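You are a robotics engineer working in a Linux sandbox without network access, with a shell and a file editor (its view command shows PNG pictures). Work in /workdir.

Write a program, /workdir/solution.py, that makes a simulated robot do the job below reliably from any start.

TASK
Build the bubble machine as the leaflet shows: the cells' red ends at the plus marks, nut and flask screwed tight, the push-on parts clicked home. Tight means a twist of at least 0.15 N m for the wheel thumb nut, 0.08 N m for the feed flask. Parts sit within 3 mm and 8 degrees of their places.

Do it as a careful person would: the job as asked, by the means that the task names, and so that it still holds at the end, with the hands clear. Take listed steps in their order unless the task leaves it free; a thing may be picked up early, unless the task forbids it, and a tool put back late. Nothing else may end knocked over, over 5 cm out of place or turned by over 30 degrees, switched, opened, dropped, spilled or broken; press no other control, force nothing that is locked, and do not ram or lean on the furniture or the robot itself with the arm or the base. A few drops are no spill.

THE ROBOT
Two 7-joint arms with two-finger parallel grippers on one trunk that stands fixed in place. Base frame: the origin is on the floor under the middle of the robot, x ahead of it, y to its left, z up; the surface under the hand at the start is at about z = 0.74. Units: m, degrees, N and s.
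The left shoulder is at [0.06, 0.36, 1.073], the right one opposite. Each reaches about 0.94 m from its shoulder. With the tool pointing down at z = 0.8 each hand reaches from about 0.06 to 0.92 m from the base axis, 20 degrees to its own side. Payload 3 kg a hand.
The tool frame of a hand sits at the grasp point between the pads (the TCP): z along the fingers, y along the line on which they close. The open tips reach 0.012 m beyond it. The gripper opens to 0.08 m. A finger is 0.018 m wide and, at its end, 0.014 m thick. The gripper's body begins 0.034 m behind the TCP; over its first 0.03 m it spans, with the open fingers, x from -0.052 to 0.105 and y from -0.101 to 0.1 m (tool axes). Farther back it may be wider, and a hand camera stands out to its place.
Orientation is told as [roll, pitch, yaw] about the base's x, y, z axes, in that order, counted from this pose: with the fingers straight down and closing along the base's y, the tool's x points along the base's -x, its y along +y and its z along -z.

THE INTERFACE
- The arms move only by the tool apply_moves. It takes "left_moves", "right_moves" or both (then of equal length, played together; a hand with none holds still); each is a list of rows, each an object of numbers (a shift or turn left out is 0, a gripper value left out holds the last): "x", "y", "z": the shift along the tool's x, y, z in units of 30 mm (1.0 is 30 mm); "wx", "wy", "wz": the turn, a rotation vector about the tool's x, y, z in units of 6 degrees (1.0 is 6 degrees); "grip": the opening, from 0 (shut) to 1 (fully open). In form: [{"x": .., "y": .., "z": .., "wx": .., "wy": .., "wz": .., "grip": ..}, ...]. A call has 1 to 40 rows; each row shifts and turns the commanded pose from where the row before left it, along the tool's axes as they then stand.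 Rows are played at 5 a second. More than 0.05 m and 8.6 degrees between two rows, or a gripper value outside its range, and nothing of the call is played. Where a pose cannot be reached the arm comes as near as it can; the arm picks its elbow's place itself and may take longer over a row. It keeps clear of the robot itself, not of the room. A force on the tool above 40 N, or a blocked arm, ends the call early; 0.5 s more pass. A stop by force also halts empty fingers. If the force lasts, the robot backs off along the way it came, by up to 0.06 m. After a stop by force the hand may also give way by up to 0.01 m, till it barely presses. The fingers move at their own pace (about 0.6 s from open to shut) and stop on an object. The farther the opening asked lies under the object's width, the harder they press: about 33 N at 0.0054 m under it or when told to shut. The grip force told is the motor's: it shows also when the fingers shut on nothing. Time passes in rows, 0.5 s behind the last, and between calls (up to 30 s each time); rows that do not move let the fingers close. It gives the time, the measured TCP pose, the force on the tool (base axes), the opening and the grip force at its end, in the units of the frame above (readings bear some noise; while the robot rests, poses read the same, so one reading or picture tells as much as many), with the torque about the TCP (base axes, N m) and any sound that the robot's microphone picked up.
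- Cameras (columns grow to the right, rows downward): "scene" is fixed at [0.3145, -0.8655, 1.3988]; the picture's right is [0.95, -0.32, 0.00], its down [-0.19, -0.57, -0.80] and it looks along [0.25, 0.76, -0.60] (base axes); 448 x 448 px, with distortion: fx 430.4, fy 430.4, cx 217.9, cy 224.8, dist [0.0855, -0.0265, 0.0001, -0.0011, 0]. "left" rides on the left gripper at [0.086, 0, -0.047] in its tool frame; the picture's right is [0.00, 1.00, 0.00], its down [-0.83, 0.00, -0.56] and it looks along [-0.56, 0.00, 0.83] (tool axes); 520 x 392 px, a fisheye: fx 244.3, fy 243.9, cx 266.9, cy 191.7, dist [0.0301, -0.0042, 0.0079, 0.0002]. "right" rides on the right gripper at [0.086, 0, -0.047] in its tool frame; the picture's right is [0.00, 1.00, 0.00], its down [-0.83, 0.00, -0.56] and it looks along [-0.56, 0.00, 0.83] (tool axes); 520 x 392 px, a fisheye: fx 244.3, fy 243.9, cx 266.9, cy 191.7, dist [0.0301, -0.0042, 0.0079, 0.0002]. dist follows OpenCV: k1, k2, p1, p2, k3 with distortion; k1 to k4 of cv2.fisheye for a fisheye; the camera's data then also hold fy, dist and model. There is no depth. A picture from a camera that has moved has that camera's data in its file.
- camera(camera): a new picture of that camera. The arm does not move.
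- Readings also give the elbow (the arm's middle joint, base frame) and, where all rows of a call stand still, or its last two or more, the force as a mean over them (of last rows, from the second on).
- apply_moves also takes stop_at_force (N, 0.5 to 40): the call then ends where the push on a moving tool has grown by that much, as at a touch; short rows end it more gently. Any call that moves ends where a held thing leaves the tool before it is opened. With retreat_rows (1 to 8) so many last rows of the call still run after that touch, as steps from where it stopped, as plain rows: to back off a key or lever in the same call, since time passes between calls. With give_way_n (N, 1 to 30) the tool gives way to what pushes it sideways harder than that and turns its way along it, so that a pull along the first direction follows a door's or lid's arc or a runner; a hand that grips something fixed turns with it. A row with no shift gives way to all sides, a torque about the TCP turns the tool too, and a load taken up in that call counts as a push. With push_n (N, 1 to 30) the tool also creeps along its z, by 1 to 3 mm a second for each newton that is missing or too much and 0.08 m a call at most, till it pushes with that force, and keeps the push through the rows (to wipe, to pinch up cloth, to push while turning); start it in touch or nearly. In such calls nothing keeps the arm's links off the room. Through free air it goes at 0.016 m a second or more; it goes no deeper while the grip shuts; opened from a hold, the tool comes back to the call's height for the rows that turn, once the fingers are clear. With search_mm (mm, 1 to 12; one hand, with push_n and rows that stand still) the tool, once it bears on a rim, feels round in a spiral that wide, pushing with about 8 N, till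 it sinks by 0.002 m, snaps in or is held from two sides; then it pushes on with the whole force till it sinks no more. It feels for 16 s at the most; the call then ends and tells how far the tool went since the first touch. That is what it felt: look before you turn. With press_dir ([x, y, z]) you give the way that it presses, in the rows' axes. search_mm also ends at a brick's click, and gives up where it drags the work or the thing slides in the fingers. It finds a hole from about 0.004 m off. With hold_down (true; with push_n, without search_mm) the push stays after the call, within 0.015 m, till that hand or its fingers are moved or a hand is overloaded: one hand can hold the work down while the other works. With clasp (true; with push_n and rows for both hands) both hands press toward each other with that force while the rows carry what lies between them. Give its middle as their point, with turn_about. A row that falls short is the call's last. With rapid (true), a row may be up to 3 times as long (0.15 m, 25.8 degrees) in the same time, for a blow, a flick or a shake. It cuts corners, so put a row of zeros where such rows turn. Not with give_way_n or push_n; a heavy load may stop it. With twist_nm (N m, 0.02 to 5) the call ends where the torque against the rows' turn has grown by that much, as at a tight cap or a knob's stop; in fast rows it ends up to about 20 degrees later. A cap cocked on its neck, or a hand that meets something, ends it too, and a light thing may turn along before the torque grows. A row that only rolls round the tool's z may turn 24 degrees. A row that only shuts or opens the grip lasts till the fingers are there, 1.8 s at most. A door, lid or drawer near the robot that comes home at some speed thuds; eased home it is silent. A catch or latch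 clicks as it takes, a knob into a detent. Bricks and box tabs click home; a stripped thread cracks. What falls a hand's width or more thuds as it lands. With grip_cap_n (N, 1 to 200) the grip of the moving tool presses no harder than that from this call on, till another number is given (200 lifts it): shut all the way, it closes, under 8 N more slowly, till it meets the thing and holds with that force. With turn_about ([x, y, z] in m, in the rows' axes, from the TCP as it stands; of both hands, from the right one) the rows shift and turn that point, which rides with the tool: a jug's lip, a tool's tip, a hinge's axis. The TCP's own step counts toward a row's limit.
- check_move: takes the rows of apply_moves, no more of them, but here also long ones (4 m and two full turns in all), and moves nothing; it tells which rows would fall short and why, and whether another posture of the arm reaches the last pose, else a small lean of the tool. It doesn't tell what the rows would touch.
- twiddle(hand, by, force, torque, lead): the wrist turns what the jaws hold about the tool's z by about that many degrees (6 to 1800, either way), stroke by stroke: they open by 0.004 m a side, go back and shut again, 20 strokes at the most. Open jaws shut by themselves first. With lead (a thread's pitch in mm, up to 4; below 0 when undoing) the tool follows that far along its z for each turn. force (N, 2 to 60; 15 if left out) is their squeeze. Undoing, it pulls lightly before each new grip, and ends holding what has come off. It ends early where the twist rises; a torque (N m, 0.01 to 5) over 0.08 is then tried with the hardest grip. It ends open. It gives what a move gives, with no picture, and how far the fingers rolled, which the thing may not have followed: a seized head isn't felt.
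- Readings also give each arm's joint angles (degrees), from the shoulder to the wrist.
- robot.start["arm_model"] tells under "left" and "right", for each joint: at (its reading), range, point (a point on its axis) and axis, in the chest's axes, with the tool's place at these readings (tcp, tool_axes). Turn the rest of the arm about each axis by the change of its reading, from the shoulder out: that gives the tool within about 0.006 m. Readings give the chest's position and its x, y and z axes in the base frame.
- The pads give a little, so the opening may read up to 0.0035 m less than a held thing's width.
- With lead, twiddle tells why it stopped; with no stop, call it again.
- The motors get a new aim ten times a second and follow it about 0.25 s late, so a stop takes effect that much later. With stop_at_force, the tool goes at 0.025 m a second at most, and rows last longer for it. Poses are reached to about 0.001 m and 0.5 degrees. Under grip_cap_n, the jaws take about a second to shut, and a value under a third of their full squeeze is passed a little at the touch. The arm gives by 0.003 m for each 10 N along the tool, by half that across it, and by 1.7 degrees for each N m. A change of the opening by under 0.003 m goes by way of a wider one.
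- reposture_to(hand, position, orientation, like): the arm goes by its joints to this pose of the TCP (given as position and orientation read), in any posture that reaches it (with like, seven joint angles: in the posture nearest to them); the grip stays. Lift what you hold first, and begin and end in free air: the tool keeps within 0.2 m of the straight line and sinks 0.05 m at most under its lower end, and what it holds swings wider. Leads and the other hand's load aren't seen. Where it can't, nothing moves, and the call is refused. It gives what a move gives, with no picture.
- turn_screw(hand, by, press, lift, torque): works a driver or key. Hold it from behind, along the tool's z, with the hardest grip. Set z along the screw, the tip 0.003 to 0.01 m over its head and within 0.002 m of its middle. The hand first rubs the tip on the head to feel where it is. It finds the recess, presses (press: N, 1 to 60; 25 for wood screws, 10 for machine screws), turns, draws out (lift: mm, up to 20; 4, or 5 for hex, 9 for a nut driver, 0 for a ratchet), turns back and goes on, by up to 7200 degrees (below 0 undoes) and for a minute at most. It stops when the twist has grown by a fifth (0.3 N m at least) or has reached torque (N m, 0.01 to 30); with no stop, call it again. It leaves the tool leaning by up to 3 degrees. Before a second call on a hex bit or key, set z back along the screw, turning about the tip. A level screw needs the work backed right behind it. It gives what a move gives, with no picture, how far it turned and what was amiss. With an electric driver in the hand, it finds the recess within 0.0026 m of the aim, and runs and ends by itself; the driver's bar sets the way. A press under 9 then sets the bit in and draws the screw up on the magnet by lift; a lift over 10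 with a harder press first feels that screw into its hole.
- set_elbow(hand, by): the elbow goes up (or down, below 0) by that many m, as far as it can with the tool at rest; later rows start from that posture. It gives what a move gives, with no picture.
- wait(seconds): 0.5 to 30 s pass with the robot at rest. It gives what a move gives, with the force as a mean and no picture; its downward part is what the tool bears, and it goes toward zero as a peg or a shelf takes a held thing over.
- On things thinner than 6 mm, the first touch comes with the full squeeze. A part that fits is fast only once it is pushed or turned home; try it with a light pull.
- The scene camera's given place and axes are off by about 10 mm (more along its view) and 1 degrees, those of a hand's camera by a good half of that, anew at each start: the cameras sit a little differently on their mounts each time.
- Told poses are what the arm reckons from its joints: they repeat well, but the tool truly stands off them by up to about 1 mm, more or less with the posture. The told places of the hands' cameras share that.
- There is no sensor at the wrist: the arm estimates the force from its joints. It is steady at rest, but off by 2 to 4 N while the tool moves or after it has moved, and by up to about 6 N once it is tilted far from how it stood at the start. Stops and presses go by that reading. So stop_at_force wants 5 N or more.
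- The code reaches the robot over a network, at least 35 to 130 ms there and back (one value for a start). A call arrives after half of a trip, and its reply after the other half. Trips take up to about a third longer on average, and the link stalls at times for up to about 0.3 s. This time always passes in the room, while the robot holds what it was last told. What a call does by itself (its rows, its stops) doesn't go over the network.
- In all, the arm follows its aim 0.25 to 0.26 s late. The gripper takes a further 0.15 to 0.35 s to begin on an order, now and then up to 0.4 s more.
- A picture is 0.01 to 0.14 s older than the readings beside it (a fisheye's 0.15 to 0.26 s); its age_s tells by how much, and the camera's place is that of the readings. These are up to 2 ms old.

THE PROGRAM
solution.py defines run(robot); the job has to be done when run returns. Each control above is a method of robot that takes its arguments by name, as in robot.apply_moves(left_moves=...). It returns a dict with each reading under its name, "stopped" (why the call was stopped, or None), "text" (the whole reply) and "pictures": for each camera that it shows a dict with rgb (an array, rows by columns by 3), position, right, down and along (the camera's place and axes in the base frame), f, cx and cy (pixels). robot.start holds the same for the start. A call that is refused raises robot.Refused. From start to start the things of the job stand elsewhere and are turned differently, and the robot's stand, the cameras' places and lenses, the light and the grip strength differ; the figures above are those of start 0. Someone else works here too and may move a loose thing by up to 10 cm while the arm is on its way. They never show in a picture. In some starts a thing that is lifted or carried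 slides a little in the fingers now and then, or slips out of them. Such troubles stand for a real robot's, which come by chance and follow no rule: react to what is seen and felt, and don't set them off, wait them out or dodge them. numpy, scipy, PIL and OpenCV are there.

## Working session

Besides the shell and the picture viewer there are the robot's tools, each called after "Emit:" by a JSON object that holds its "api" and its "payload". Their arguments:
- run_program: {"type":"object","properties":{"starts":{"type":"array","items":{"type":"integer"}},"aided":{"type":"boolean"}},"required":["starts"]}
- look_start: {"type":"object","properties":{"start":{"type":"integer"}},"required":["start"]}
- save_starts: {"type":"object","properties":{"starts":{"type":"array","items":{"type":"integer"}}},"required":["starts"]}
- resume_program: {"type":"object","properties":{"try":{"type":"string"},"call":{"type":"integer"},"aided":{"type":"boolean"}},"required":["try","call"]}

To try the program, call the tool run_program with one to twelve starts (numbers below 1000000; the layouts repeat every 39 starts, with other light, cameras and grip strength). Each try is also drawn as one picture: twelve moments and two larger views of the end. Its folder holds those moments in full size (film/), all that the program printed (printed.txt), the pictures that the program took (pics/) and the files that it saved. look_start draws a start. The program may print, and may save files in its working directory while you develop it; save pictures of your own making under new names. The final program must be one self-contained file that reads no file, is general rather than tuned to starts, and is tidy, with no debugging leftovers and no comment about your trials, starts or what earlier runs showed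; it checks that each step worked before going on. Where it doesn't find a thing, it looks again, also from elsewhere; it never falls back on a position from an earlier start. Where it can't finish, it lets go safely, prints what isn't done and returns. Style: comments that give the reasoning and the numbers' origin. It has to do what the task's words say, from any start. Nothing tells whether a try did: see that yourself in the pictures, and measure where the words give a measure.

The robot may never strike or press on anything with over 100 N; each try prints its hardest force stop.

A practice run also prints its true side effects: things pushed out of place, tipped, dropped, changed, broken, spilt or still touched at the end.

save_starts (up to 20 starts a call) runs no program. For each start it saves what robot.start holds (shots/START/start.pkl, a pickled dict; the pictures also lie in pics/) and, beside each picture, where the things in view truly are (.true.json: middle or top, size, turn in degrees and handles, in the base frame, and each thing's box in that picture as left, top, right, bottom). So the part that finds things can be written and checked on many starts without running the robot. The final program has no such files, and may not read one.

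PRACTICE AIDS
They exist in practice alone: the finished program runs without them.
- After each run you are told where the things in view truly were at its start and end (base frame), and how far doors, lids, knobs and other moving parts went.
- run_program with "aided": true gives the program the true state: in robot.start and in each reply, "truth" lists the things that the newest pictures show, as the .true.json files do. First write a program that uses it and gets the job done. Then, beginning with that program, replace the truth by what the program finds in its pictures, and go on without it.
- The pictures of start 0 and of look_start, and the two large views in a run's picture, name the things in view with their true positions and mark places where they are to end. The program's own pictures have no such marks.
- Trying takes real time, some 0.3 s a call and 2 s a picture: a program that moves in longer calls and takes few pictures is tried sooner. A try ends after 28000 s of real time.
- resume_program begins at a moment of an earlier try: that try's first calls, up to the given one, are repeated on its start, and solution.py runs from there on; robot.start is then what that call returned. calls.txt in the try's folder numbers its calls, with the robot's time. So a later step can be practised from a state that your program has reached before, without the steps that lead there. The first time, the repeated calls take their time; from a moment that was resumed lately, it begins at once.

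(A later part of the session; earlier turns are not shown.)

```bash
cd /workdir; cut -c1-260 runs/009_start8/notes.txt | head -300
```

```text
 17 calibrated right 0.81 [503.0 28.1 739.5] -85.02 [2.2 2.7 -7.4 -8.2 -2.9 -3.0]
 43 calibrated left 0.81 [502.4 29.0 740.1] -84.99 [4.1 -2.6 -6.3 -14.1 9.9 -10.7]
 55   search hub 0.89 [697.6 -127.2 748.9] 0.00
 55   search cover 0.85 [384.7 130.0 750.1] 0.00
 55   search rack 0.95 [500.1 254.0 745.0] 0.00
 55   search stand 0.86 [664.3 139.5 749.0] 0.00
 55   search duct 0.82 [408.0 352.2 768.0] 0.00
 55   search dish 0.87 [633.1 408.1 753.2] 0.00
 55   search nut 0.96 [605.0 -275.8 748.4] 0.00
 55   search gearbox 0.75 [591.9 312.4 785.7] 0.00
 55   search wick 0.76 [326.0 41.1 766.6] 0.00
 55   search flask 0.78 [685.5 255.0 770.0] 0.00
 55   search fan 0.86 [616.9 243.1 751.8] 0.00
 55   search wand 0.92 [702.7 -276.9 746.9] 0.00
 55   search wand 0.83 [506.0 -286.7 746.9] 0.00
 55   search wand 0.80 [387.7 -270.6 746.9] 0.00
 55   search wand 0.83 [388.9 -362.7 746.9] 0.00
 55   search wand 0.83 [522.7 -187.7 746.9] 0.00
 55   search wand 0.91 [373.4 -91.5 746.9] 0.00
 55   search cell 0.91 [498.5 387.4 746.8] 90.00
 55   search cell 0.84 [476.2 359.3 746.8] 90.00
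 55   search arm 0.78 [640.5 50.5 748.0] 0.00
 55   search knob 0.67 [365.8 -190.8 749.0] 0.00
 55   search motor 0.65 [709.5 72.6 759.5] 0.00
 55 cell RELAY left 5.40 2.13 72 64 [498.9 389.5 755.0] [552.8 480.0 755.0] 15.00 15.00
 57   elbow left 0.10 0.03 0.55
 60   hover 0.82 [0.81 0.16 0.00] 0.89
 63   grip 49.20 [25.7] [-0.6 0.0 0.4 3.2 3.5 -1.1]
 66   elbow left -0.12 -0.06 0.35
 69   hold 0.79 [-0.0 -0.2 -0.3 -0.4 -0.0 9.4] 49.20
 70   set down [-0.43 -0.44 0.05]
 72 cell mount left 0.47 1.50 35.60 27.60 [555.0 480.0 753.3] [455.8 69.8 773.6] 0.00 0.00
 76   hover 0.86 [-0.87 0.09 0.00] 0.04
 79   grip 12.90 [27.4] [0.0 0.6 0.6 0.0 -1.7 4.6]
 84   hold 0.98 [0.4 0.0 -0.4 -0.0 -8.9 -4.1] 12.90
 84   base 0.78 [-0.3 0.2 -0.0 -0.1 -0.6 0.7]
 86     [0.02 -0.19 0.08] [0.2 -1.7 1.1] stopped in row 6 (left hand): the force on the tool changed by as much as was asked; the commanded pose now lies on the row's line, as far along as the tool got
 90   base 0.79 [-0.4 -0.4 0.1 0.0 0.3 -1.0]
 90   seated 0.92 0.82 [-0.8 0.2 -0.1 0.6 2.2 -0.0]
 90 cell mount left 2.68 1.51 35.60 27.60 [476.2 359.3 753.3] [461.3 4.5 773.7] 0.00 0.02
 94   hover 0.00 [-13.2 -13.2 0.0] 0.00
 94 TROUBLE the battery cell isn't where it was
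103   search cell 0.88 [465.5 311.4 746.8] 90.00
103 cell RELAY left 5.59 2.22 72 64 [465.5 311.4 753.3] [480.0 480.0 753.3] 0.00 0.00
107   hover 0.79 [1.6 -0.9 0.0] 1.52
110   grip 49.20 [25.4] [-0.2 0.1 0.6 -0.0 1.7 0.1]
115   hold 1.00 [0.6 0.4 -0.2 0.4 0.0 24.3] 49.20
116   set down [0.47 0.16 0.05]
118 cell mount left 0.47 1.51 35.60 27.60 [480.0 480.0 753.3] [461.3 4.5 773.7] 0.00 0.02
122   hover 0.86 [0.25 -0.81 0.00] 0.46
125   grip 12.90 [25.5] [0.2 -0.1 0.2 1.7 -1.7 1.0]
130   hold 0.98 [-0.2 0.1 -0.3 -0.0 -6.1 -3.0] 12.90
130   base 0.75 [0.5 0.2 -0.1 -0.1 -0.1 0.9]
132     [0.62 0.41 0.05] [-0.20 -0.80 0.30] stopped in row 6 (left hand): the force on the tool changed by as much as was asked; the commanded pose now lies on the row's line, as far along as the tool got
136   base 0.83 [-0.1 0.1 -0.1 0.0 -0.0 0.2]
136   seated 0.89 0.66 [-0.3 0.8 -0.2 14.2 2.1 0.0]
136 knob mount right 0.27 1.54 44 36 [365.8 -190.8 755.0] [450.1 134.6 775.0] 0.00 0.02
141   hover 0.83 [-0.38 -0.68 0.00] 0.18
144   grip 21.00 [25.0] [0.0 -0.1 -0.2 -3.5 -3.5 3.0]
149   hold 1.00 [-0.1 -0.1 0.1 0.6 0.8 0.0] 21.00
149   base 0.86 [1.4 1.0 -0.8 0.0 0.3 -2.2]
151     [-0.39 -0.24 0.30] [0.1 -1.7 0.0] heard: snap | stopped in row 6 (right hand): the force on the tool changed by as much as was asked; the commanded pose now lies on the row's line, as far along as the too
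155   base 0.87 [0.1 -0.4 -0.1 -0.1 -0.1 -0.2]
155   seated 0.99 0.84 [0.1 -0.0 0.3 2.3 -1.4 -0.0]
155 cover mount left 4.56 3.59 39.60 45.60 [384.7 130.0 756.0] [459.5 35.6 775.2] 0.00 0.02
160   hover 0.95 [0.04 0.14 0.00] 0.32
163   grip 31.20 [26.4] [-0.2 -0.4 -0.9 -1.7 -3.5 -1.5]
168   hold 0.96 [0.0 -0.0 0.0 -0.0 -2.8 -0.7] 31.20
168   base 0.93 [-0.9 -0.3 0.7 0.1 0.0 5.4]
170     [-0.49 0.53 0.33] [-0.50 -0.60 -0.30] heard: snap | stopped in row 7 (left hand): the force on the tool changed by as much as was asked; the commanded pose now lies on the row's line, as far along as the tool
174   base 0.91 [-0.3 -0.4 0.1 -0.1 -0.5 -2.7]
174   seated 0.99 0.89 [0.1 -0.1 0.1 -2.9 -0.7 -0.9]
174 arm RELAY right 2.63 3.65 39.80 31.80 [619.9 70.8 761.0] [631.1 -375.0 761.0] 0.00 0.00
179   hover 0.90 [-0.1 -1.8 0.0] 0.20
182   grip 17.10 [28.5] [-0.0 -0.6 -0.2 3.5 -3.5 -2.0]
187   hold 0.97 [-0.2 -0.0 0.0 -0.3 -0.1 3.0] 17.10
188   set down [0.49 0.19 -0.13]
190 gearbox mount left 0.27 0.28 40 32 [591.9 312.4 799.0] [526.3 42.5 819.0] 0.00 0.04
195   hover 0.77 [-0.01 -0.14 0.00] 0.76
198   grip 17.10 [25.9] [0.1 0.4 -0.2 3.5 -3.5 -3.3]
203   hold 0.91 [0.1 -0.1 -0.1 0.7 2.1 3.5] 17.10
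203   base 0.96 [0.4 -0.5 -0.2 0.1 0.1 1.9]
205     [0.48 -0.07 0.50] [-1.2 -1.7 0.9] stopped in row 6 (left hand): the force on the tool changed by as much as was asked; the commanded pose now lies on the row's line, as far along as the tool got
209   base 0.96 [-0.1 -0.2 0.3 0.0 0.2 -0.9]
209   seated 0.83 0.48 [0.0 0.7 0.3 1.6 -3.1 -8.1]
209 motor mount left 1.17 0.65 46 38 [709.5 72.6 766.0] [518.9 117.0 786.0] 0.00 0.02
213   hover 0.72 [-0.38 -0.30 0.00] 0.09
216   grip 22.80 [24.8] [0.5 0.2 -0.6 -3.5 3.5 -1.6]
221   hold 0.67 [-0.1 -0.1 -0.0 -0.0 -0.9 0.0] 22.80
221   base 0.90 [0.4 0.8 -0.3 0.0 -0.2 0.9]
223     [-0.03 0.02 0.26] [-0.9 -2.2 -1.0] heard: snap | stopped in row 6 (left hand): the force on the tool changed by as much as was asked; the commanded pose now lies on the row's line, as far along as the tool
227   base 0.91 [-0.1 -0.6 0.2 0.0 0.0 -1.1]
227   seated 0.86 0.81 [-0.3 0.2 0.5 0.9 -3.2 0.1]
227 fan mount left 0.99 0.47 37.40 29.40 [616.8 243.1 765.5] [519.2 116.7 811.5] 0.00 0.03
231   hover 0.92 [-0.22 -0.00 0.00] 0.27
234   grip 14.70 [25.7] [0.2 -0.5 0.2 -1.7 -3.5 2.4]
239   hold 0.93 [0.2 -0.1 -0.0 0.0 0.1 -10.7] 14.70
239   base 0.89 [-0.2 0.0 0.2 -0.0 0.1 -1.2]
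241     [0.36 -0.16 0.30] [-1.9 -1.8 -0.4] heard: snap | stopped in row 6 (left hand): the force on the tool changed by as much as was asked; the commanded pose now lies on the row's line, as far along as the tool
245   base 0.92 [0.1 0.0 0.1 0.0 -0.0 -1.2]
245   seated 0.95 0.79 [0.1 0.1 0.3 1.6 -3.9 -6.9]
245 dish mount left 0.27 4.66 74 66 [633.1 408.1 764.0] [532.5 -32.8 784.3] 0.00 0.02
249   hover 0.93 [0.13 -0.26 0.00] 2.53
252   grip 51.30 [25.8] [-0.0 0.0 0.0 -0.0 1.7 0.9]
257   hold 0.98 [-0.0 -0.1 -0.2 0.6 -6.4 -0.1] 51.30
257   base 0.92 [-0.1 -0.7 -0.3 -0.1 0.4 1.4]
259     [0.29 -0.38 0.43] [-0.2 -1.9 0.7] stopped in row 5 (left hand): the force on the tool changed by as much as was asked; the commanded pose now lies on the row's line, as far along as the tool got
263   base 0.87 [-0.1 0.3 -0.1 0.0 -0.1 -0.3]
263   seated 0.79 0.60 [0.3 -0.6 0.1 -1.5 -1.8 -0.0]
263 duct mount left 0.27 0.58 79 71 [408.0 352.2 790.0] [519.0 116.8 809.9] 0.00 0.01
267   hover 0.84 [0.05 -0.63 0.00] 2.71
270   grip 57.00 [25.7] [0.5 0.1 0.5 -5.2 -1.8 6.8]
275   hold 0.91 [0.4 -0.2 -0.4 0.8 -1.9 -0.2] 57.00
275   base 0.89 [0.3 0.4 0.2 0.1 -0.3 -0.5]
277     [-0.32 0.29 0.49] [0.80 -0.90 0.40] heard: snap | stopped in row 14 (left hand): the force on the tool changed by as much as was asked; the commanded pose now lies on the row's line, as far along as the too
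281   base 0.93 [0.2 -0.0 -0.1 0.0 0.0 2.4]
281   seated 0.97 0.82 [-0.1 0.1 0.5 -0.5 -1.2 -0.1]
281 wick mount right 0.28 0.63 48 40 [326.0 41.1 788.0] [532.8 -33.1 812.1] 0.00 0.02
286   hover 0.91 [1.4 0.3 0.0] 1.25
289   grip 25.20 [12.9] [-0.2 0.2 0.4 7.0 -3.5 2.4]
294   hold 0.90 [0.1 0.0 0.2 -0.2 -1.3 0.0] 25.20
294   base 0.90 [-0.5 0.7 -0.6 0.2 0.8 0.1]
294   parent dish 0.72 0.76 [0.7 -1.2 0.0 0.0 -0.0 -0.2] 44.99
296     [0.16 0.00 0.41] [-0.40 1.20 -0.20] stopped in row 6 (right hand): the force on the tool changed by as much as was asked; the commanded pose now lies on the row's line, as far along as the tool got
300   base 0.87 [0.3 -0.1 0.4 -0.0 -0.1 -0.3]
300   parent dish 0.63 0.70 [-0.3 0.6 -0.0 0.0 -0.0 -0.0] 44.98
300   seated 0.93 0.64 [-0.1 -0.1 -1.0 0.3 -2.4 0.0]
300 hub mount right 0.90 1.74 43.80 35.80 [697.6 -127.2 759.0] [526.6 41.8 836.8] 0.00 0.01
304   hover 0.92 [-0.36 -0.57 0.00] 0.09
307   grip 21.30 [26.0] [-0.2 0.3 -0.5 1.7 -1.7 2.7]
312   hold 0.64 [-0.0 -0.1 -0.0 0.2 -0.4 -1.8] 21.30
312   base 0.92 [0.8 0.4 -0.1 -0.1 -0.1 1.0]
312   parent gearbox 1.00 1.00 [-0.2 0.3 -0.0 -0.0 -0.0 4.9] 0.28
314     [0.01 0.74 0.02] [-1.6 0.8 1.4] stopped in row 10 (right hand): the force on the tool changed by as much as was asked; the commanded pose now lies on the row's line, as far along as the tool got
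318   base 0.93 [-2.2 -0.2 0.1 0.0 0.0 1.5]
318   parent gearbox 0.49 0.49 [-0.0 0.2 -0.0 -0.0 0.0 0.0] 0.28
318   seated 0.92 0.32 [-0.9 -0.1 -0.5 0.9 -2.7 1.0]
318 wand mount right 0.36 3.06 36 28 [526.3 -212.0 754.0] [523.8 77.4 835.3] 0.00 0.01
322   hover 0.93 [-0.23 -0.18 0.00] 0.04
325   grip 13.80 [27.3] [-0.1 0.0 0.3 0.0 5.2 -1.1]
330   hold 0.83 [3.4 -0.2 0.0 -0.1 14.8 -11.8] 13.80
330   base 0.93 [1.0 0.2 -0.6 0.1 -0.2 -2.2]
330   parent hub 0.70 0.92 [-0.4 0.0 0.0 0.0 -0.0 4.4] -179.46
332     [0.4 0.3 13.4] [-0.4 1.4 4.0] stopped in row 4 (right hand): the force on the tool changed by as much as was asked; the commanded pose now lies on the row's line, as far along as the tool got
333     [-1.0 -3.0 1.0] [-1.0 -0.2 3.1] the right tool went since the first touch: [-0.0012, -0.0036, -0.0117] | stopped in row 5 (right hand): it sank and bears again, or is held from two sides; the commanded 
337   base 0.97 [1.1 0.3 0.5 -0.1 0.2 1.1]
337   parent hub 0.60 0.90 [-1.0 0.6 0.0 -0.0 0.0 -14.2] 179.73
337   seated 0.68 0.22 [-0.0 0.9 -2.6 3.0 9.3 34.6]
337 wand mount right 0.38 3.05 36 28 [410.1 -260.6 754.0] [530.2 6.2 835.2] 0.00 0.01
341   hover 0.90 [-0.68 -0.67 0.00] 0.34
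344   grip 13.80 [27.0] [0.3 0.3 0.1 7.0 -3.5 5.4]
349   hold 0.92 [0.1 -0.1 0.1 0.2 2.3 -1.4] 13.80
349   base 0.86 [0.1 -0.5 -0.2 0.1 0.0 -0.3]
349   parent hub 0.81 0.93 [0.6 -0.3 -0.0 0.0 -0.0 25.9] -178.79
351     [-0.09 -0.19 -0.92] [-0.8 0.3 3.6] 
355   base 0.85 [-0.0 -0.1 0.2 -0.0 -0.1 1.1]
355   parent hub 0.71 0.86 [1.1 0.0 -0.0 0.0 -0.0 4.6] -178.53
355   seated 0.88 0.44 [-0.1 -0.4 -1.2 -0.4 3.5 -9.1]
355 wand mount right 0.27 6.12 36 19 [393.7 -338.6 754.0] [499.5 21.3 835.3] 0.00 0.01
359   hover 0.90 [-0.36 -0.91 0.00] 0.02
362   grip 13.80 [26.6] [0.2 0.0 0.3 -0.0 -5.2 -2.5]
367   hold 0.91 [0.3 -0.0 0.1 -0.1 1.7 1.2] 13.80
367   base 0.91 [-0.5 -0.3 -0.4 0.1 0.1 -2.2]
367   parent hub 0.72 0.88 [-0.1 -0.4 -0.0 -0.0 0.0 -5.6] -178.85
369     [0.3 0.3 10.1] [-1.00 -0.50 0.40] stopped in row 4 (right hand): the force on the tool changed by as much as was asked; the commanded pose now lies on the row's line, as far along as the tool got
370     [-1.7 0.3 -1.9] [0.3 -2.3 5.9] the right tool went since the first touch: [-0.0023, -0.0001, -0.0012]
374   base 0.91 [0.1 0.4 -0.1 -0.0 -0.0 -0.9]
374   parent hub 0.65 0.88 [0.7 -0.7 -0.0 -0.0 0.0 -32.2] 179.31
374   seated 0.89 0.51 [0.2 0.6 -0.9 -0.3 5.0 -10.3]
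374 wand mount right 0.42 6.27 36 19 [530.5 -288.1 754.0] [558.5 28.0 834.8] 0.00 0.02
378   hover 0.90 [-1.4 -0.2 0.0] 0.56
381   grip 13.80 [27.8] [-0.5 -0.0 0.2 -0.0 3.5 2.3]
386   hold 0.92 [-0.5 -0.2 0.1 -0.3 0.3 10.3] 13.80
386   base 0.91 [0.2 0.3 0.3 -0.5 -0.2 2.7]
386   parent hub 0.86 0.97 [-0.1 0.4 -0.0 -0.0 -0.0 -9.5] 178.76
388     [0.84 0.57 -1.17] [-0.3 -2.3 4.5] 
392   base 0.90 [0.2 -0.1 0.0 -0.0 0.1 1.5]
392   parent hub 0.77 0.82 [-0.0 1.5 -0.0 0.0 0.0 16.6] 179.71
392   seated 0.86 0.62 [-0.0 -0.2 -1.1 -0.5 4.9 -9.5]
392 wand mount right 0.56 6.14 36 19 [380.2 -115.2 754.0] [554.0 61.6 835.1] 0.00 0.02
396   hover 0.92 [-0.35 -0.08 0.00] 0.09
399   grip 13.80 [26.9] [-0.2 0.0 0.1 1.7 -3.5 -3.4]
404   hold 0.26 [1.2 -0.1 0.1 -0.0 -0.4 -3.1] 13.80
404   base 0.95 [-0.5 -0.6 -0.6 0.4 -0.2 -1.9]
404   parent hub 0.72 0.82 [-0.6 -0.3 -0.0 0.0 0.0 -6.8] 179.32
406     [0.75 -0.09 -0.01] [2.0 -0.3 1.6] stopped in row 6 (right hand): the force on the tool changed by as much as was asked; the commanded pose now lies on the row's line, as far along as the tool got
410   base 0.94 [0.0 -0.0 0.0 0.2 -0.0 -0.3]
410   parent hub 0.76 0.85 [0.0 -0.1 -0.0 -0.0 -0.0 28.6] -179.04
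410   seated 0.81 0.47 [0.1 0.1 -1.2 -1.6 12.3 -19.6]
410 wand mount right 1.15 6.23 36 19 [724.7 -287.8 754.0] [494.8 55.7 834.5] 0.00 0.01
414   hover 0.86 [-0.16 -0.12 0.00] 0.29
417   grip 13.50 [27.5] [-0.3 0.3 0.2 -0.0 -3.5 -3.2]
422   hold 0.59 [0.1 -0.0 -0.0 0.0 1.2 0.2] 13.80
422   base 0.91 [-0.8 1.7 1.1 -0.3 -0.1 -0.4]
422   parent hub 0.67 0.70 [-0.6 0.7 -0.0 0.0 -0.0 -2.7] -179.20
424     [0.68 0.14 -0.93] [-2.4 -1.7 2.3] stopped in row 7 (right hand): the force on the tool changed by as much as was asked; the commanded pose now lies on the row's line, as far along as the tool got
428   base 0.93 [-0.1 -0.1 0.2 -0.2 -0.0 0.6]
428   parent hub 0.76 0.79 [-0.5 -1.0 0.0 -0.0 0.0 18.4] -178.14
428   seated 0.79 0.23 [-0.0 -1.1 -2.7 -3.3 9.6 -16.6]
428 nut mount right 0.28 1.15 49 41 [605.0 -275.8 757.5] [527.8 41.9 853.8] 0.00 0.02
432   hover 0.95 [-0.52 -0.38 0.00] 1.62
435   grip 26.70 [25.9] [-0.4 0.0 -0.1 -1.7 -7.0 1.8]
437 TROUBLE the right hand was stopped in row 12 (right hand): the held thing left the tool; the commanded pose is now the measured one
446   search nut 0.97 [602.3 -266.3 748.4] 0.00
446 nut mount right 0.27 1.15 49 41 [602.3 -266.3 757.5] [527.8 41.9 853.8] 0.00 0.02
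450   hover 0.96 [-0.76 -0.52 0.00] 2.11
453   grip 27.00 [27.3] [0.4 0.0 -0.2 0.0 0.0 -3.2]
458   hold 0.98 [-0.1 0.0 0.3 -0.3 1.7 0.1] 27.00
458   base 0.84 [0.9 -1.4 -0.8 0.3 0.3 -1.9]
458   parent hub 0.64 0.88 [0.9 -0.8 -0.0 -0.0 0.0 -21.9] -179.40
460     [0.2 -0.2 6.1] [-0.4 -1.2 1.7] stopped in row 5 (right hand): the force on the tool changed by as much as was asked; the commanded pose now lies on the row's line, as far along as the tool got
461   twiddle [527.1 40.7 859.3] [-0.2 1.4 -0.1] [-0.36 0.07 0.01] 42.30 fingers rolled: 1060.0 | strokes: 7
462   twiddle [526.9 41.1 859.7] [-0.3 1.7 -1.5] [-0.50 -0.03 -0.13] 43.20 fingers rolled: 900.0 | strokes: 6
463   twiddle [527.4 41.2 859.8] [-0.70 -0.80 0.20] [-0.02 -0.22 -0.07] 42.60 fingers rolled: 246.0 | strokes: 4 | stopped: the twist at the wrist rose to the torque asked for
467   base 0.85 [-0.4 -0.0 -0.0 0.1 -0.2 0.9]
467   parent hub 0.69 0.87 [-0.7 0.8 0.0 -0.0 -0.0 3.8] -179.18
467   seated 0.92 0.81 [0.3 -0.2 -0.3 0.4 0.1 -0.1]
467 arm mount right 0.30 2.46 39.80 31.80 [631.1 -375.0 754.5] [538.0 -84.6 846.0] 0.00 0.01
471   hover 0.82 [-0.50 0.83 0.00] 0.65
474   grip 17.70 [25.7] [-0.5 0.6 -0.1 -1.7 -1.7 -0.8]
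479   hold 0.86 [-0.7 -0.0 -0.1 -0.1 -2.2 1.4] 17.70
479   base 0.88 [0.2 -0.1 0.4 -0.4 0.1 -2.0]
481     [0.05 -0.69 -1.10] [-0.4 -0.6 1.3] heard: snap | stopped in row 6 (right hand): the force on the tool changed by as much as was asked; the commanded pose now lies on the row's line, as far along as the too
485   base 0.88 [0.2 -0.1 -0.1 0.2 -0.1 0.5]
485   seated 0.76 0.56 [-0.3 -0.0 -1.0 1.4 -7.6 3.0]
485 flask mount left 0.32 0.28 56 48 [685.5 255.0 790.0] [533.0 -33.2 885.8] 0.00 0.00
490   hover 0.82 [-0.88 0.31 0.00] 5.69
493   grip 33.00 [25.4] [-0.3 -0.8 -0.4 -0.0 1.7 3.4]
497   hold 0.82 [-0.3 -0.1 0.1 0.1 -1.7 0.1] 33.00
497   base 0.71 [-0.6 -1.0 0.6 -0.2 -0.1 0.1]
497   parent arm 0.62 0.82 [0.9 0.1 0.0 0.0 -0.0 -4.5] 179.74
499     [0.3 -0.1 3.4] [-0.4 -1.4 -0.9] stopped in row 5 (left hand): the force on the tool changed by as much as was asked; the commanded pose now lies on the row's line, as far along as the tool got
500   twiddle [532.7 -32.3 886.9] [-0.1 -1.7 -0.6] [0.12 0.15 -0.16] 51.30 fingers rolled: 493.0 | strokes: 5 | stopped: the twist at the wrist rose to the torque asked for
505   base 0.78 [-0.7 0.5 -0.3 0.0 0.3 2.5]
505   parent arm 0.84 0.80 [-0.7 -0.6 0.0 0.0 0.0 6.8] -179.87
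505   seated 0.93 0.49 [0.4 0.0 -1.1 1.6 -1.8 0.0]
```

```bash
cd /workdir; sed -e 's/stopped in row [0-9]* ([a-z]* hand): the force on the tool changed by as much as was asked.*/TOUCH/' -e 's/the commanded pose.*//' runs/009_start23/notes.txt | cut -c1-200 | sed -n 1,330p
```

```text
 17 calibrated right 0.87 [513.7 -44.2 740.0] -88.17 [2.3 -8.4 -2.2 -1.2 5.3 -12.5]
 43 calibrated left 0.82 [514.5 -43.8 740.1] -88.19 [-0.1 -7.4 11.2 -1.5 -3.8 -5.3]
 55   search hub 0.83 [671.1 -227.5 748.9] 0.00
 55   search cover 0.94 [381.9 36.6 750.1] 0.00
 55   search rack 0.91 [459.3 170.2 745.0] 0.00
 55   search stand 0.87 [719.2 36.4 749.0] 0.00
 55   search duct 0.80 [644.3 -40.7 768.0] 0.00
 55   search dish 0.86 [427.5 297.2 753.2] 0.00
 55   search nut 0.90 [686.3 -333.7 748.4] 0.00
 55   search gearbox 0.74 [655.8 213.5 785.7] 0.00
 55   search wick 0.91 [610.9 137.0 766.6] 0.00
 55   search flask 0.40
 55   search fan 0.88 [579.6 301.3 751.8] 0.00
 55   search wand 0.89 [577.7 -491.1 746.9] 0.00
 55   search wand 0.85 [554.5 -236.5 746.9] 0.00
 55   search wand 0.80 [530.3 -329.7 746.9] 0.00
 55   search wand 0.86 [429.1 -260.8 746.9] 0.00
 55   search wand 0.88 [362.7 -310.4 746.9] 0.00
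 55   search wand 0.89 [393.4 -168.1 746.9] 0.00
 55   search cell 0.83 [373.9 165.8 746.8] 90.00
 55   search cell 0.82 [527.5 170.3 746.8] 90.00
 55   search arm 0.81 [701.2 -123.0 748.0] 0.00
 55   search knob 0.77 [366.1 -71.5 749.0] 0.00
 55   search motor 0.67 [689.4 343.6 759.5] 0.00
 55   search flask 0.64 [634.0 80.3 757.5] 90.29
 55 cell mount left 1.07 1.51 35.60 27.60 [373.9 165.8 753.3] [470.3 -0.5 773.6] 0.00 0.00
 59   hover 0.80 [0.03 0.30 0.00] 0.05
 62   grip 13.00 [24.8] [-0.1 0.3 -0.0 -3.5 -1.7 -7.2]
 65   elbow left -0.13 -0.05 0.14
 68   hold 0.79 [0.4 0.0 -0.5 -0.0 -10.3 -5.1] 13.00
 68   base 0.74 [-1.2 0.7 1.0 0.2 -0.3 2.2]
 70     [-0.21 -1.09 -0.57] [0.6 -3.7 2.9] TOUCH
 74   base 0.79 [-0.2 -0.5 -0.1 -0.1 0.1 -1.9]
 74   seated 0.76 0.62 [-1.0 0.5 -0.1 15.9 5.0 0.0]
 74 cell RELAY left 5.40 2.27 72 64 [527.5 170.3 753.3] [510.0 360.0 753.3] 0.00 0.00
 78   hover 0.85 [-0.40 0.35 0.00] 0.90
 81   grip 49.40 [24.9] [-0.1 0.3 -0.6 1.7 1.7 -4.2]
 84   elbow left -0.10 -0.03 0.51
 87   hold 0.74 [-0.6 -0.1 -0.3 -0.5 -0.0 22.0] 49.40
 88   set down [0.59 0.51 0.32]
 90 cell mount left 0.50 1.52 35.60 27.60 [510.0 360.0 753.3] [472.6 -65.3 774.5] 0.00 0.02
 94   hover 0.80 [3.3 0.1 0.0] 0.39
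 97   grip 13.00 [23.8] [-0.0 0.4 -0.1 1.7 -1.7 -1.5]
102   hold 0.82 [0.5 0.1 -0.5 -0.0 -9.4 -0.0] 13.00
102   base 0.72 [1.0 0.1 -0.1 0.1 -0.1 -0.4]
104     [0.36 -0.49 -0.29] [0.6 -0.2 2.4] TOUCH
108   base 0.78 [-0.2 0.0 -0.1 -0.1 -0.1 -0.6]
108   seated 0.64 0.71 [-0.5 -0.2 -0.2 2.2 0.9 0.0]
108 knob mount left 0.51 1.50 44 36 [366.1 -71.5 755.0] [468.7 64.9 775.6] 0.00 0.03
112   hover 0.75 [1.3 0.4 0.0] 0.14
115   grip 21.30 [26.1] [0.1 0.1 -0.3 -3.5 3.5 -1.0]
120   hold 0.95 [-0.4 0.0 -0.4 -0.2 -2.6 -0.1] 21.30
120   base 0.87 [-0.2 -0.2 0.3 -0.0 0.1 -0.2]
122     [-0.2 -0.6 9.4] [0.8 -2.5 0.2] TOUCH
123     [0.17 -0.95 -0.65] [-4.5 0.1 14.0] heard: snap
127   base 0.86 [0.1 -0.0 -0.1 -0.1 0.1 -1.4]
127   seated 0.97 0.81 [0.4 -0.1 -0.4 2.0 -1.0 0.0]
127 cover mount right 1.09 3.59 53.60 45.60 [381.9 36.6 756.0] [471.4 -32.9 776.9] 0.00 0.01
132   hover 0.95 [-0.19 -0.91 0.00] 0.15
135   grip 31.50 [25.7] [-0.2 -0.1 -0.3 3.5 1.7 -2.3]
140   hold 0.98 [0.3 0.0 -0.2 -0.3 -6.8 2.2] 31.50
140   base 0.90 [0.8 -0.5 -1.0 -0.0 0.7 -3.6]
142     [-0.14 -0.41 0.59] [-2.1 -0.5 1.5] heard: snap | TOUCH
146   base 0.81 [-1.1 -0.2 0.1 -0.2 0.2 2.2]
146   seated 1.00 0.76 [-1.1 0.1 0.5 0.2 -2.9 -4.9]
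146 flask RELAY right 2.46 21.38 56 48 [623.1 85.4 757.4] [441.0 -424.6 757.0] 14.71 15.00
150   hover 0.59 [-0.04 0.05 0.00] 0.63
153   grip 32.80 [25.2] [-0.0 0.1 0.5 -1.8 1.9 -0.1]
158   hold 0.57 [0.3 0.2 0.0 -0.0 2.0 -17.7] 32.80
159   set down [-0.30 0.23 0.16]
161 wand RELAY right 3.39 1.17 36 28 [550.0 -210.9 755.9] [733.0 -412.4 755.9] 15.00 15.00
165   hover 0.91 [-0.17 -0.21 0.00] 0.15
168   grip 13.80 [27.6] [0.5 0.0 0.1 -1.4 1.7 -5.2]
173   hold 0.90 [0.1 -0.2 -0.2 -0.0 -1.8 11.3] 13.80
174   set down [0.79 -0.07 0.16]
176 wand RELAY right 1.03 1.32 36 28 [385.2 -142.9 756.0] [352.0 -511.7 756.0] 0.00 0.00
180   hover 0.96 [-0.03 -0.09 0.00] 0.30
183   grip 13.30 [28.4] [-0.3 -0.0 -0.9 -1.7 -1.7 0.4]
188   hold 0.99 [-0.6 -0.1 -0.2 0.9 -0.7 1.9] 13.30
189   set down [-0.46 0.89 0.12]
191 arm RELAY right 4.40 4.52 39.80 31.80 [728.5 -113.4 758.5] [675.6 -530.0 758.5] 0.00 0.00
195   hover 0.80 [-1.7 0.1 0.0] 0.14
198   grip 17.70 [25.2] [0.2 -0.1 0.0 -0.0 -1.7 -1.6]
203   hold 0.71 [-0.0 -0.1 -0.4 -0.3 -5.9 3.4] 17.70
204   set down [0.61 -0.49 0.11]
206 gearbox mount left 0.39 0.29 40 32 [655.8 213.5 799.0] [538.7 -30.8 819.0] 0.00 0.04
211   hover 0.77 [-0.41 0.54 0.00] 1.63
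214   grip 16.90 [24.8] [-0.8 -0.2 -0.4 3.5 -1.8 -3.6]
219   hold 0.81 [-0.8 -0.0 -0.1 -1.4 2.5 -2.8] 16.90
219   base 0.99 [0.3 1.4 0.6 0.3 -0.7 0.3]
221     [0.1 0.6 9.8] [0.00 0.60 0.20] TOUCH
222     [-0.7 -0.1 -2.5] [1.9 1.0 7.2] the left tool went since the first touch: [-0.0007, 0.0007, -0.0019]
226   base 0.92 [-1.0 -0.2 -0.1 -0.1 -0.0 2.9]
226   seated 0.84 0.30 [0.2 0.5 0.8 -3.1 3.2 11.7]
226 motor mount left 0.28 0.65 46 38 [689.4 343.6 766.0] [537.5 45.2 786.4] 0.00 0.01
230   hover 0.71 [0.03 0.09 0.00] 0.02
233   grip 22.60 [28.2] [-0.2 -0.1 -0.2 1.7 -0.0 -1.5]
238   hold 0.72 [-0.4 0.0 -0.2 -0.2 3.1 -0.1] 22.60
238   base 0.92 [-0.1 -0.2 0.3 0.0 0.1 -0.5]
240     [0.3 -0.1 9.2] [-0.4 -2.3 1.2] TOUCH
241     [-0.3 -0.7 8.6] [-4.9 -0.5 11.9] 
242     [-1.4 -0.3 -0.6] [0.4 0.4 2.0] the left tool went since the first touch: [-0.0012, 0.0002, -0.0091] | heard: snap | stopped in row 5 (left hand): it sank and bears again, or is held from two s
246   base 0.90 [-0.5 -0.0 -0.1 -0.0 -0.2 1.2]
246   seated 0.66 0.44 [-0.0 -0.6 0.4 2.9 -5.3 0.0]
246 fan mount left 0.28 0.48 37.40 29.40 [579.5 301.2 765.5] [537.2 45.7 812.0] 0.00 0.01
250   hover 0.92 [-0.19 0.18 0.00] 0.10
253   grip 14.80 [26.1] [-0.3 0.1 0.1 0.0 -1.7 0.8]
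258   hold 0.79 [0.4 -0.1 -0.1 -0.3 0.1 12.3] 14.80
258   base 0.79 [0.1 -1.5 -0.3 0.0 -0.3 -1.8]
260     [0.04 -0.50 0.10] [3.6 -2.0 1.8] heard: snap | TOUCH
264   base 0.86 [-0.1 0.3 -0.0 -0.0 0.1 1.6]
264   seated 0.95 0.65 [0.1 -0.2 0.7 4.7 -5.3 3.6]
264 dish mount right 0.63 1.29 74 66 [427.5 297.2 764.0] [540.7 -104.3 784.3] 0.00 0.02
269   hover 0.00 [-13.2 -13.2 0.0] 0.00
269 TROUBLE the drip dish isn't where it was
279   search dish 0.75 [367.7 303.9 753.2] 0.00
279 dish mount right 0.54 1.29 74 66 [367.7 303.9 764.0] [540.7 -104.3 784.3] 0.00 0.02
284   hover 0.78 [-0.12 -0.13 0.00] 0.57
287   grip 50.70 [25.3] [0.3 -0.7 0.4 -3.5 0.0 -0.3]
292   hold 0.84 [-0.1 0.0 -0.2 -0.2 -2.2 -0.2] 50.70
292   base 0.87 [-0.1 0.9 0.2 -0.0 0.1 0.3]
294     [-0.3 -0.0 3.4] [1.2 0.6 2.6] TOUCH
295     [-0.4 -1.7 -0.6] [2.8 -1.7 1.5] the right tool went since the first touch: [0.0001, -0.0015, -0.0035] | stopped in row 5 (right hand): it sank and bears again, or is held from two sides; the c
299   base 0.84 [1.3 0.4 -0.2 -0.0 0.1 -1.9]
299   seated 0.58 0.44 [-0.1 -0.3 -2.1 0.6 -0.2 -0.0]
299 duct mount left 0.42 0.58 79 71 [644.3 -40.7 790.0] [537.5 44.5 810.3] 0.00 0.01
304   hover 0.72 [-0.04 -0.38 0.00] 1.58
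307   grip 56.70 [25.9] [0.1 0.1 -0.7 3.5 -5.2 1.9]
312   hold 0.78 [0.9 0.2 -0.5 -0.5 -4.9 -0.6] 56.70
312   base 0.82 [0.1 -1.0 0.0 -0.0 -0.2 0.2]
314     [-0.08 0.43 0.11] [2.4 -2.2 2.4] heard: snap | TOUCH
318   base 0.89 [-0.6 0.0 -0.1 0.2 0.0 -0.6]
318   seated 0.98 0.60 [-0.3 -0.2 1.0 1.8 -3.0 -0.1]
318 wick mount right 0.49 0.63 48 40 [610.9 137.0 788.0] [541.0 -105.0 812.2] 0.00 0.02
323   hover 0.96 [-0.1 -1.5 0.0] 6.34
326   grip 25.20 [13.4] [0.1 -0.3 -0.4 1.7 -0.0 -2.1]
329   elbow right 0.12 0.07 0.85
332   hold 0.94 [-1.0 -0.3 -0.2 1.7 -0.8 -0.0] 25.20
332   base 0.92 [1.3 -0.3 0.1 -0.3 0.4 2.5]
332   parent dish 0.80 0.82 [-0.1 -0.2 0.0 -0.0 -0.0 -0.1] -150.00
334     [0.07 0.45 -0.49] [-1.4 -0.2 5.5] 
338   base 0.91 [0.1 -0.1 0.0 0.1 -0.1 -0.5]
338   parent dish 0.80 0.77 [-0.3 -0.0 0.0 -0.0 -0.0 -0.1] -150.01
338   seated 0.95 0.59 [-0.2 -0.1 -0.7 3.9 -2.0 0.0]
338 hub mount right 0.47 1.73 43.80 35.80 [671.1 -227.5 759.0] [538.4 -31.4 837.3] 0.00 0.01
340   elbow right 0.13 0.07 0.42
343   hover 0.94 [-0.25 -0.57 0.00] 1.13
346   grip 21.30 [25.5] [0.4 -0.8 -0.8 -0.0 3.5 2.7]
349   elbow right 0.09 0.07 0.57
352   hold 0.75 [0.2 -0.0 -0.3 -0.8 -3.0 -5.0] 21.30
352   base 0.93 [0.0 0.0 -0.2 0.1 -0.0 -0.7]
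352   parent gearbox 0.90 0.98 [0.2 0.1 -0.0 0.0 0.0 14.8] -179.15
354     [0.43 0.11 0.32] [-0.5 -1.1 -1.5] TOUCH
358   base 0.93 [0.1 -0.2 0.1 -0.0 0.0 1.4]
358   parent gearbox 0.46 0.42 [0.0 -0.1 0.0 0.0 0.0 2.7] -179.00
358   seated 0.91 0.61 [0.1 -0.2 0.3 3.1 -2.2 -4.5]
358 wand mount right 0.42 3.05 36 28 [732.3 -413.7 754.0] [540.0 -65.4 835.8] 0.00 0.01
360   elbow right 0.12 0.06 1.15
363   hover 0.91 [0.46 -0.01 0.00] 0.05
366   grip 13.80 [27.4] [-0.5 -0.2 0.4 1.7 -0.0 -2.6]
369   elbow right 0.15 0.04 0.80
372   hold 0.84 [-0.1 0.0 -0.2 0.0 -2.5 2.0] 13.80
372   base 0.88 [0.3 0.4 -0.1 0.1 0.0 0.1]
372   parent hub 0.65 1.00 [0.6 -0.2 -0.0 -0.0 0.0 -9.0] -179.51
374     [0.5 0.8 -1.5] [-0.4 -0.1 4.6] 
378   base 0.84 [-0.3 -0.3 0.0 -0.1 0.0 -0.2]
378   parent hub 0.59 0.84 [0.6 0.4 -0.0 -0.0 -0.0 -15.5] 179.60
378   seated 0.80 0.54 [0.1 0.2 -1.1 0.5 4.6 -1.5]
378 wand mount right 0.63 3.05 36 28 [351.5 -332.3 754.0] [537.3 3.8 835.8] 0.00 0.01
380   elbow right -0.13 -0.08 0.24
381   short 12.53 right hand out of reach, approached as far as the arm can: row 6 (row 6: joint 4 at its end (1 is at the shoulder); short by 0.008 m and 0.0 degrees) [-115.5 1.4 117.5 173.8 -10.1 7.
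383   elbow right -0.11 -0.09 0.14
384   short 10.83 right hand out of reach, approached as far as the arm can: row 5 (row 5: joint 4 at its end (1 is at the shoulder); short by 0.008 m and 0.0 degrees) [-91.2 1.4 92.6 173.7 -12.8 6.7 
384 TROUBLE the right hand couldn't reach its goal
387 wand mount right 0.63 3.05 36 28 [351.5 -332.3 754.0] [537.3 3.8 835.8] 0.00 0.01
389   elbow right -0.12 -0.10 0.24
390   short 10.50 right hand out of reach, approached as far as the arm can: row 5 (row 5: joint 4 at its end (1 is at the shoulder); short by 0.007 m and 0.0 degrees) [-90.0 1.9 90.6 173.8 -13.9 6.3 
392   elbow right -0.12 -0.10 0.00
393   short 10.52 right hand out of reach, approached as far as the arm can: row 5 (row 5: joint 4 at its end (1 is at the shoulder); short by 0.007 m and 0.0 degrees) [-97.3 1.2 99.2 173.9 -11.8 6.4 
393 TROUBLE the right hand couldn't reach its goal
396 wand mount right 0.63 3.05 36 28 [351.5 -332.3 754.0] [537.3 3.8 835.8] 0.00 0.01
398   elbow right -0.12 -0.10 0.14
399   short 10.71 right hand out of reach, approached as far as the arm can: row 5 (row 5: joint 4 at its end (1 is at the shoulder); short by 0.008 m and 0.0 degrees) [-97.2 1.2 99.1 173.8 -11.2 6.6 
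401   elbow right -0.11 -0.10 0.50
402   short 10.90 right hand out of reach, approached as far as the arm can: row 5 (row 5: joint 4 at its end (1 is at the shoulder); short by 0.007 m and 0.0 degrees) [-95.1 1.4 96.5 173.9 -12.3 6.2 
402 TROUBLE the right hand couldn't reach its goal
405 wand mount right 0.63 3.05 36 28 [351.5 -332.3 754.0] [537.3 3.8 835.8] 0.00 0.01
407   elbow right -0.11 -0.10 0.37
408   short 10.62 right hand out of reach, approached as far as the arm can: row 5 (row 5: joint 4 at its end (1 is at the shoulder); short by 0.007 m and 0.0 degrees) [-97.5 1.3 99.1 173.9 -11.8 6.4 
410   elbow right -0.12 -0.10 0.37
411   short 11.51 right hand out of reach, approached as far as the arm can: row 5 (row 5: joint 4 at its end (1 is at the shoulder); short by 0.008 m and 0.0 degrees) [-96.0 1.9 96.6 173.8 -14.6 6.4 
411 TROUBLE the right hand couldn't reach its goal
414 wand mount right 0.63 3.05 36 28 [351.5 -332.3 754.0] [537.3 3.8 835.8] 0.00 0.01
416   elbow right -0.12 -0.10 0.20
417   short 11.20 right hand out of reach, approached as far as the arm can: row 5 (row 5: joint 4 at its end (1 is at the shoulder); short by 0.008 m and 0.0 degrees) [-100.2 1.7 101.5 173.9 -12.0 6.
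419   elbow right -0.12 -0.10 0.28
420   short 10.24 right hand out of reach, approached as far as the arm can: row 5 (row 5: joint 4 at its end (1 is at the shoulder); short by 0.007 m and 0.0 degrees) [-91.8 1.2 93.4 173.8 -12.6 6.5 
420 TROUBLE the right hand couldn't reach its goal
423 wand mount right 0.63 3.05 36 28 [351.5 -332.3 754.0] [537.3 3.8 835.8] 0.00 0.01
425   elbow right -0.12 -0.10 0.14
426   short 11.22 right hand out of reach, approached as far as the arm can: row 5 (row 5: joint 4 at its end (1 is at the shoulder); short by 0.008 m and 0.0 degrees) [-95.7 1.6 96.5 173.7 -15.0 6.5 
428   elbow right -0.12 -0.10 0.14
429   short 10.51 right hand out of reach, approached as far as the arm can: row 5 (row 5: joint 4 at its end (1 is at the shoulder); short by 0.008 m and 0.0 degrees) [-92.0 1.3 93.5 173.8 -12.5 6.3 
429 TROUBLE the right hand couldn't reach its goal
432 wand mount right 0.63 3.05 36 28 [351.5 -332.3 754.0] [537.3 3.8 835.8] 0.00 0.01
434   elbow right -0.12 -0.08 0.81
435   short 11.61 right hand out of reach, approached as far as the arm can: row 5 (row 5: joint 4 at its end (1 is at the shoulder); short by 0.007 m and 0.0 degrees) [-100.6 1.7 101.7 173.8 -13.8 6.
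437   elbow right -0.11 -0.10 0.54
438   short 10.63 right hand out of reach, approached as far as the arm can: row 5 (row 5: joint 4 at its end (1 is at the shoulder); short by 0.008 m and 0.0 degrees) [-96.6 1.4 98.5 173.8 -10.7 6.7 
438 TROUBLE the right hand couldn't reach its goal
441 wand mount right 0.63 3.05 36 28 [351.5 -332.3 754.0] [537.3 3.8 835.8] 0.00 0.01
443   elbow right -0.12 -0.10 0.54
444   short 11.12 right hand out of reach, approached as far as the arm can: row 5 (row 5: joint 4 at its end (1 is at the shoulder); short by 0.008 m and 0.0 degrees) [-101.5 1.3 103.4 173.9 -11.5 6.
446   elbow right -0.11 -0.10 0.32
447   short 11.31 right hand out of reach, approached as far as the arm can: row 5 (row 5: joint 4 at its end (1 is at the shoulder); short by 0.007 m and 0.0 degrees) [-98.6 1.8 99.3 173.7 -14.8 7.0 
447 TROUBLE the right hand couldn't reach its goal
450 wand mount right 0.63 3.05 36 28 [351.5 -332.3 754.0] [537.3 3.8 835.8] 0.00 0.01
452   elbow right -0.11 -0.10 0.20
453   short 10.60 right hand out of reach, approached as far as the arm can: row 5 (row 5: joint 4 at its end (1 is at the shoulder); short by 0.006 m and 0.0 degrees) [-91.0 1.7 91.8 173.8 -14.1 6.2 
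455   elbow right -0.11 -0.10 0.45
456   short 11.12 right hand out of reach, approached as far as the arm can: row 5 (row 5: joint 4 at its end (1 is at the shoulder); short by 0.007 m and 0.0 degrees) [-97.2 1.8 98.2 173.8 -13.5 6.5 
456 TROUBLE the right hand couldn't reach its goal
459 wand mount right 0.63 3.05 36 28 [351.5 -332.3 754.0] [537.3 3.8 835.8] 0.00 0.01
461   elbow right -0.11 -0.10 0.35
464   hover 0.96 [0.07 0.17 0.00] 0.13
467   grip 13.80 [27.3] [0.2 -0.6 0.1 -1.7 -1.7 -0.2]
470   elbow right 0.14 0.04 1.19
473   hold 0.88 [-0.1 0.0 -0.0 0.0 -5.4 3.1] 13.80
473   base 0.96 [-0.1 0.3 -0.2 -0.0 0.2 0.2]
473   parent hub 0.63 0.90 [-0.7 0.2 0.0 -0.0 -0.0 -2.4] 179.46
475     [0.1 0.2 -1.5] [-0.5 -2.6 1.7] 
479   base 0.90 [-0.8 -0.1 0.1 0.1 -0.3 1.0]
479   parent hub 0.63 0.89 [-2.6 -0.8 0.0 0.0 -0.0 0.7] 179.50
479   seated 0.69 0.27 [-0.0 -0.5 -1.9 -0.2 14.6 6.6]
479 wand mount right 0.48 6.12 36 19 [595.2 -508.3 754.0] [509.9 -50.3 835.7] 0.00 0.01
481   elbow right 0.17 0.06 0.37
484   hover 0.92 [-0.46 0.01 0.00] 0.03
487   grip 13.80 [27.3] [-0.1 0.3 0.0 3.5 -5.2 -3.0]
490   elbow right 0.12 0.08 0.70
493   hold 0.90 [-0.3 -0.1 -0.1 -0.2 0.9 3.9] 13.80
493   base 0.89 [0.7 -0.4 -0.2 0.0 0.2 -5.5]
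493   parent hub 0.60 0.94 [1.6 -0.5 -0.0 0.0 -0.0 15.1] -179.63
495     [0.37 0.63 -0.47] [-1.1 0.1 2.0] TOUCH
499   base 0.88 [-0.7 0.0 -0.1 0.0 0.1 -0.1]
499   parent hub 0.53 0.81 [0.5 -0.6 -0.0 -0.0 0.0 -18.7] 179.29
499   seated 0.89 0.23 [0.3 0.6 -0.3 -0.7 7.0 13.5]
499 wand mount right 0.64 6.29 36 19 [430.7 -236.2 754.0] [569.3 -47.2 835.3] 0.00 0.02
503   hover 0.90 [-0.87 -0.39 0.00] 0.51
506   grip 13.80 [25.4] [0.2 -0.3 0.4 1.7 7.0 2.4]
509   elbow right 0.10 0.04 0.52
512   hold 0.85 [0.1 -0.1 -0.2 0.2 -2.9 2.2] 13.80
512   base 0.87 [0.8 0.5 0.4 -0.3 -0.3 4.9]
512   parent hub 0.82 0.91 [0.4 0.7 -0.0 0.0 0.0 6.5] 179.67
514     [0.3 0.2 -1.3] [-0.4 0.4 4.4] 
519   base 0.88 [-0.0 0.1 -0.1 -0.1 0.3 0.1]
519   parent hub 0.75 0.81 [0.0 1.1 -0.0 0.0 0.0 1.9] 179.78
519   seated 0.81 0.55 [0.1 0.7 -0.1 -2.9 8.3 -15.1]
519 wand mount right 0.82 6.12 36 19 [353.7 -512.7 754.0] [567.4 -13.1 835.6] 0.00 0.03
521   elbow right 0.15 0.05 0.50
524   hover 0.94 [0.28 0.31 0.00] 0.33
527   grip 13.80 [27.4] [0.0 0.5 0.1 -0.0 -1.7 -0.5]
530   elbow right -0.12 -0.05 1.44
533   hold 0.93 [-0.5 -0.1 -0.1 -0.1 -1.7 0.2] 13.80
533   base 0.87 [-1.0 -1.4 -0.5 0.5 -0.1 -0.1]
533   parent hub 0.49 0.62 [-0.9 -0.5 0.0 -0.0 0.0 -0.3] 179.76
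535     [0.73 0.63 -0.79] [0.4 -0.3 3.6] 
539   base 0.95 [0.2 0.1 0.0 0.1 -0.1 -0.9]
539   parent hub 0.65 0.75 [-0.9 0.8 0.0 0.0 -0.0 17.0] -179.27
539   seated 0.74 0.56 [0.0 0.2 -1.4 0.6 12.4 1.7]
539 wand mount right 1.20 6.24 36 19 [551.6 -342.0 754.0] [506.8 -16.4 835.2] 0.00 0.01
543   hover 0.89 [-0.42 0.18 0.00] 0.15
546   grip 13.80 [27.4] [0.5 0.1 -0.8 3.5 -0.0 -1.4]
551   hold 0.64 [-0.4 -0.0 0.0 -0.1 -5.0 -1.8] 13.80
551   base 0.88 [-0.0 2.0 1.0 -0.3 -0.4 -1.6]
551   parent hub 0.69 0.75 [-0.3 1.0 -0.0 0.0 -0.0 -1.8] -179.38
553     [-0.1 -0.2 10.0] [0.1 2.6 3.4] TOUCH
554     [-2.3 -4.6 -1.9] [1.6 2.6 6.3] the right tool went since the first touch: [-0.0023, -0.0051, 0.0]
558   base 0.85 [-0.4 0.2 -0.0 -0.2 0.2 0.3]
558   parent hub 0.62 0.54 [0.0 -1.5 0.0 0.0 -0.0 -18.9] 179.54
558   seated 0.14 0.09 [0.1 -3.0 -0.2 -1.2 0.0 102.6]
558 nut mount right 0.28 1.15 49 41 [686.3 -333.7 757.5] [539.8 -31.8 854.1] 0.00 0.02
562   hover 0.98 [0.23 -0.28 0.00] 0.27
565   grip 26.80 [24.4] [-0.2 -0.4 -0.2 1.7 1.7 -3.4]
570   hold 0.95 [-0.3 -0.0 -0.1 0.1 -3.8 0.0] 26.80
570   base 0.48 [1.1 -1.1 -0.6 0.4 0.3 -0.6]
570   parent hub 0.37 0.47 [1.2 -0.6 -0.0 0.0 -0.0 177.9] -170.27
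572     [-0.2 0.6 5.8] [0.8 0.3 1.9] TOUCH
573   twiddle [538.3 -31.8 857.5] [0.50 0.20 0.30] [-0.08 -0.02 -0.03] 41.90 fingers rolled: 1100.0 | strokes: 7
574   twiddle [538.6 -31.2 856.1] [0.80 -0.70 0.70] [0.14 -0.03 0.13] 41.90 fingers rolled: 900.0 | strokes: 6
575   twiddle [538.9 -31.6 855.7] [0.60 0.50 0.80] [0.01 0.00 0.03] 42.10 fingers rolled: 135.0 | strokes: 3 | stopped: the twist at the wrist rose to the torque asked for
580   base 0.84 [-0.7 -0.8 -0.5 0.1 0.0 1.6]
580   parent hub 0.63 0.83 [0.4 -0.5 -0.0 0.0 -0.0 39.2] -168.02
580   seated 0.93 0.59 [-0.6 0.0 0.0 -1.0 1.1 -0.0]
580 arm mount right 0.72 2.46 39.80 31.80 [675.6 -530.0 754.5] [541.8 -157.7 846.1] 0.00 0.01
584   hover 0.77 [0.26 0.01 0.00] 0.16
587   grip 17.70 [25.5] [-0.6 0.1 0.0 -0.0 -1.7 -5.9]
592   hold 0.79 [-0.5 -0.1 -0.2 0.1 7.2 -2.4] 17.70
592   base 0.93 [0.2 0.7 0.5 -0.3 -0.1 0.3]
594     [-0.19 -0.03 -0.88] [-0.1 0.3 1.6] heard: snap | TOUCH
598   base 0.91 [0.1 -0.5 0.1 0.2 0.1 0.0]
598   seated 0.76 0.46 [-0.4 -0.1 -0.8 1.0 -4.5 3.9]
598 flask RELAY right 2.07 0.64 56 48 [445.0 -417.7 757.0] [390.0 -450.0 790.0] 45.00 45.00
602   hover 0.65 [-2.7 2.4 0.0] 1.78
605   grip 33.00 [25.8] [0.0 0.5 -0.2 1.0 -1.7 -1.0]
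609   hold 0.60 [0.2 0.5 -0.0 0.4 -1.5 -37.4] 33.00
610   set down [0.85 -0.78 -0.44]
612 flask mount right 0.27 0.27 56 48 [390.0 -450.0 790.0] [540.4 -106.0 886.2] 0.00 0.01
616   hover 0.84 [-0.52 -0.02 0.00] 0.89
619   grip 33.00 [25.8] [0.4 0.0 0.0 -3.5 -1.7 -3.7]
622   elbow right -0.09 -0.02 0.24
624   hold 0.88 [0.1 0.0 -0.1 -0.2 -1.9 -0.1] 33.00
624   base 0.90 [-0.0 -0.3 -0.1 -0.0 -0.1 0.3]
624   parent arm 0.56 0.88 [-0.8 0.2 0.0 -0.0 -0.0 -1.1] 179.93
626     [0.2 -0.1 3.9] [0.1 -0.8 1.3] TOUCH
627   twiddle [540.5 -105.9 886.3] [0.80 0.00 0.80] [-0.11 0.00 0.10] 51.20 fingers rolled: 514.0 | strokes: 6 | stopped: the twist at the wrist rose to the torque asked for
631   base 0.86 [0.2 0.6 -0.2 0.1 0.0 -2.6]
631   parent arm 0.67 0.84 [-0.0 0.1 0.0 0.0 -0.0 0.8] 179.98
631   seated 0.88 0.61 [-0.0 -0.3 -0.7 -3.1 -0.4 -0.0]
```

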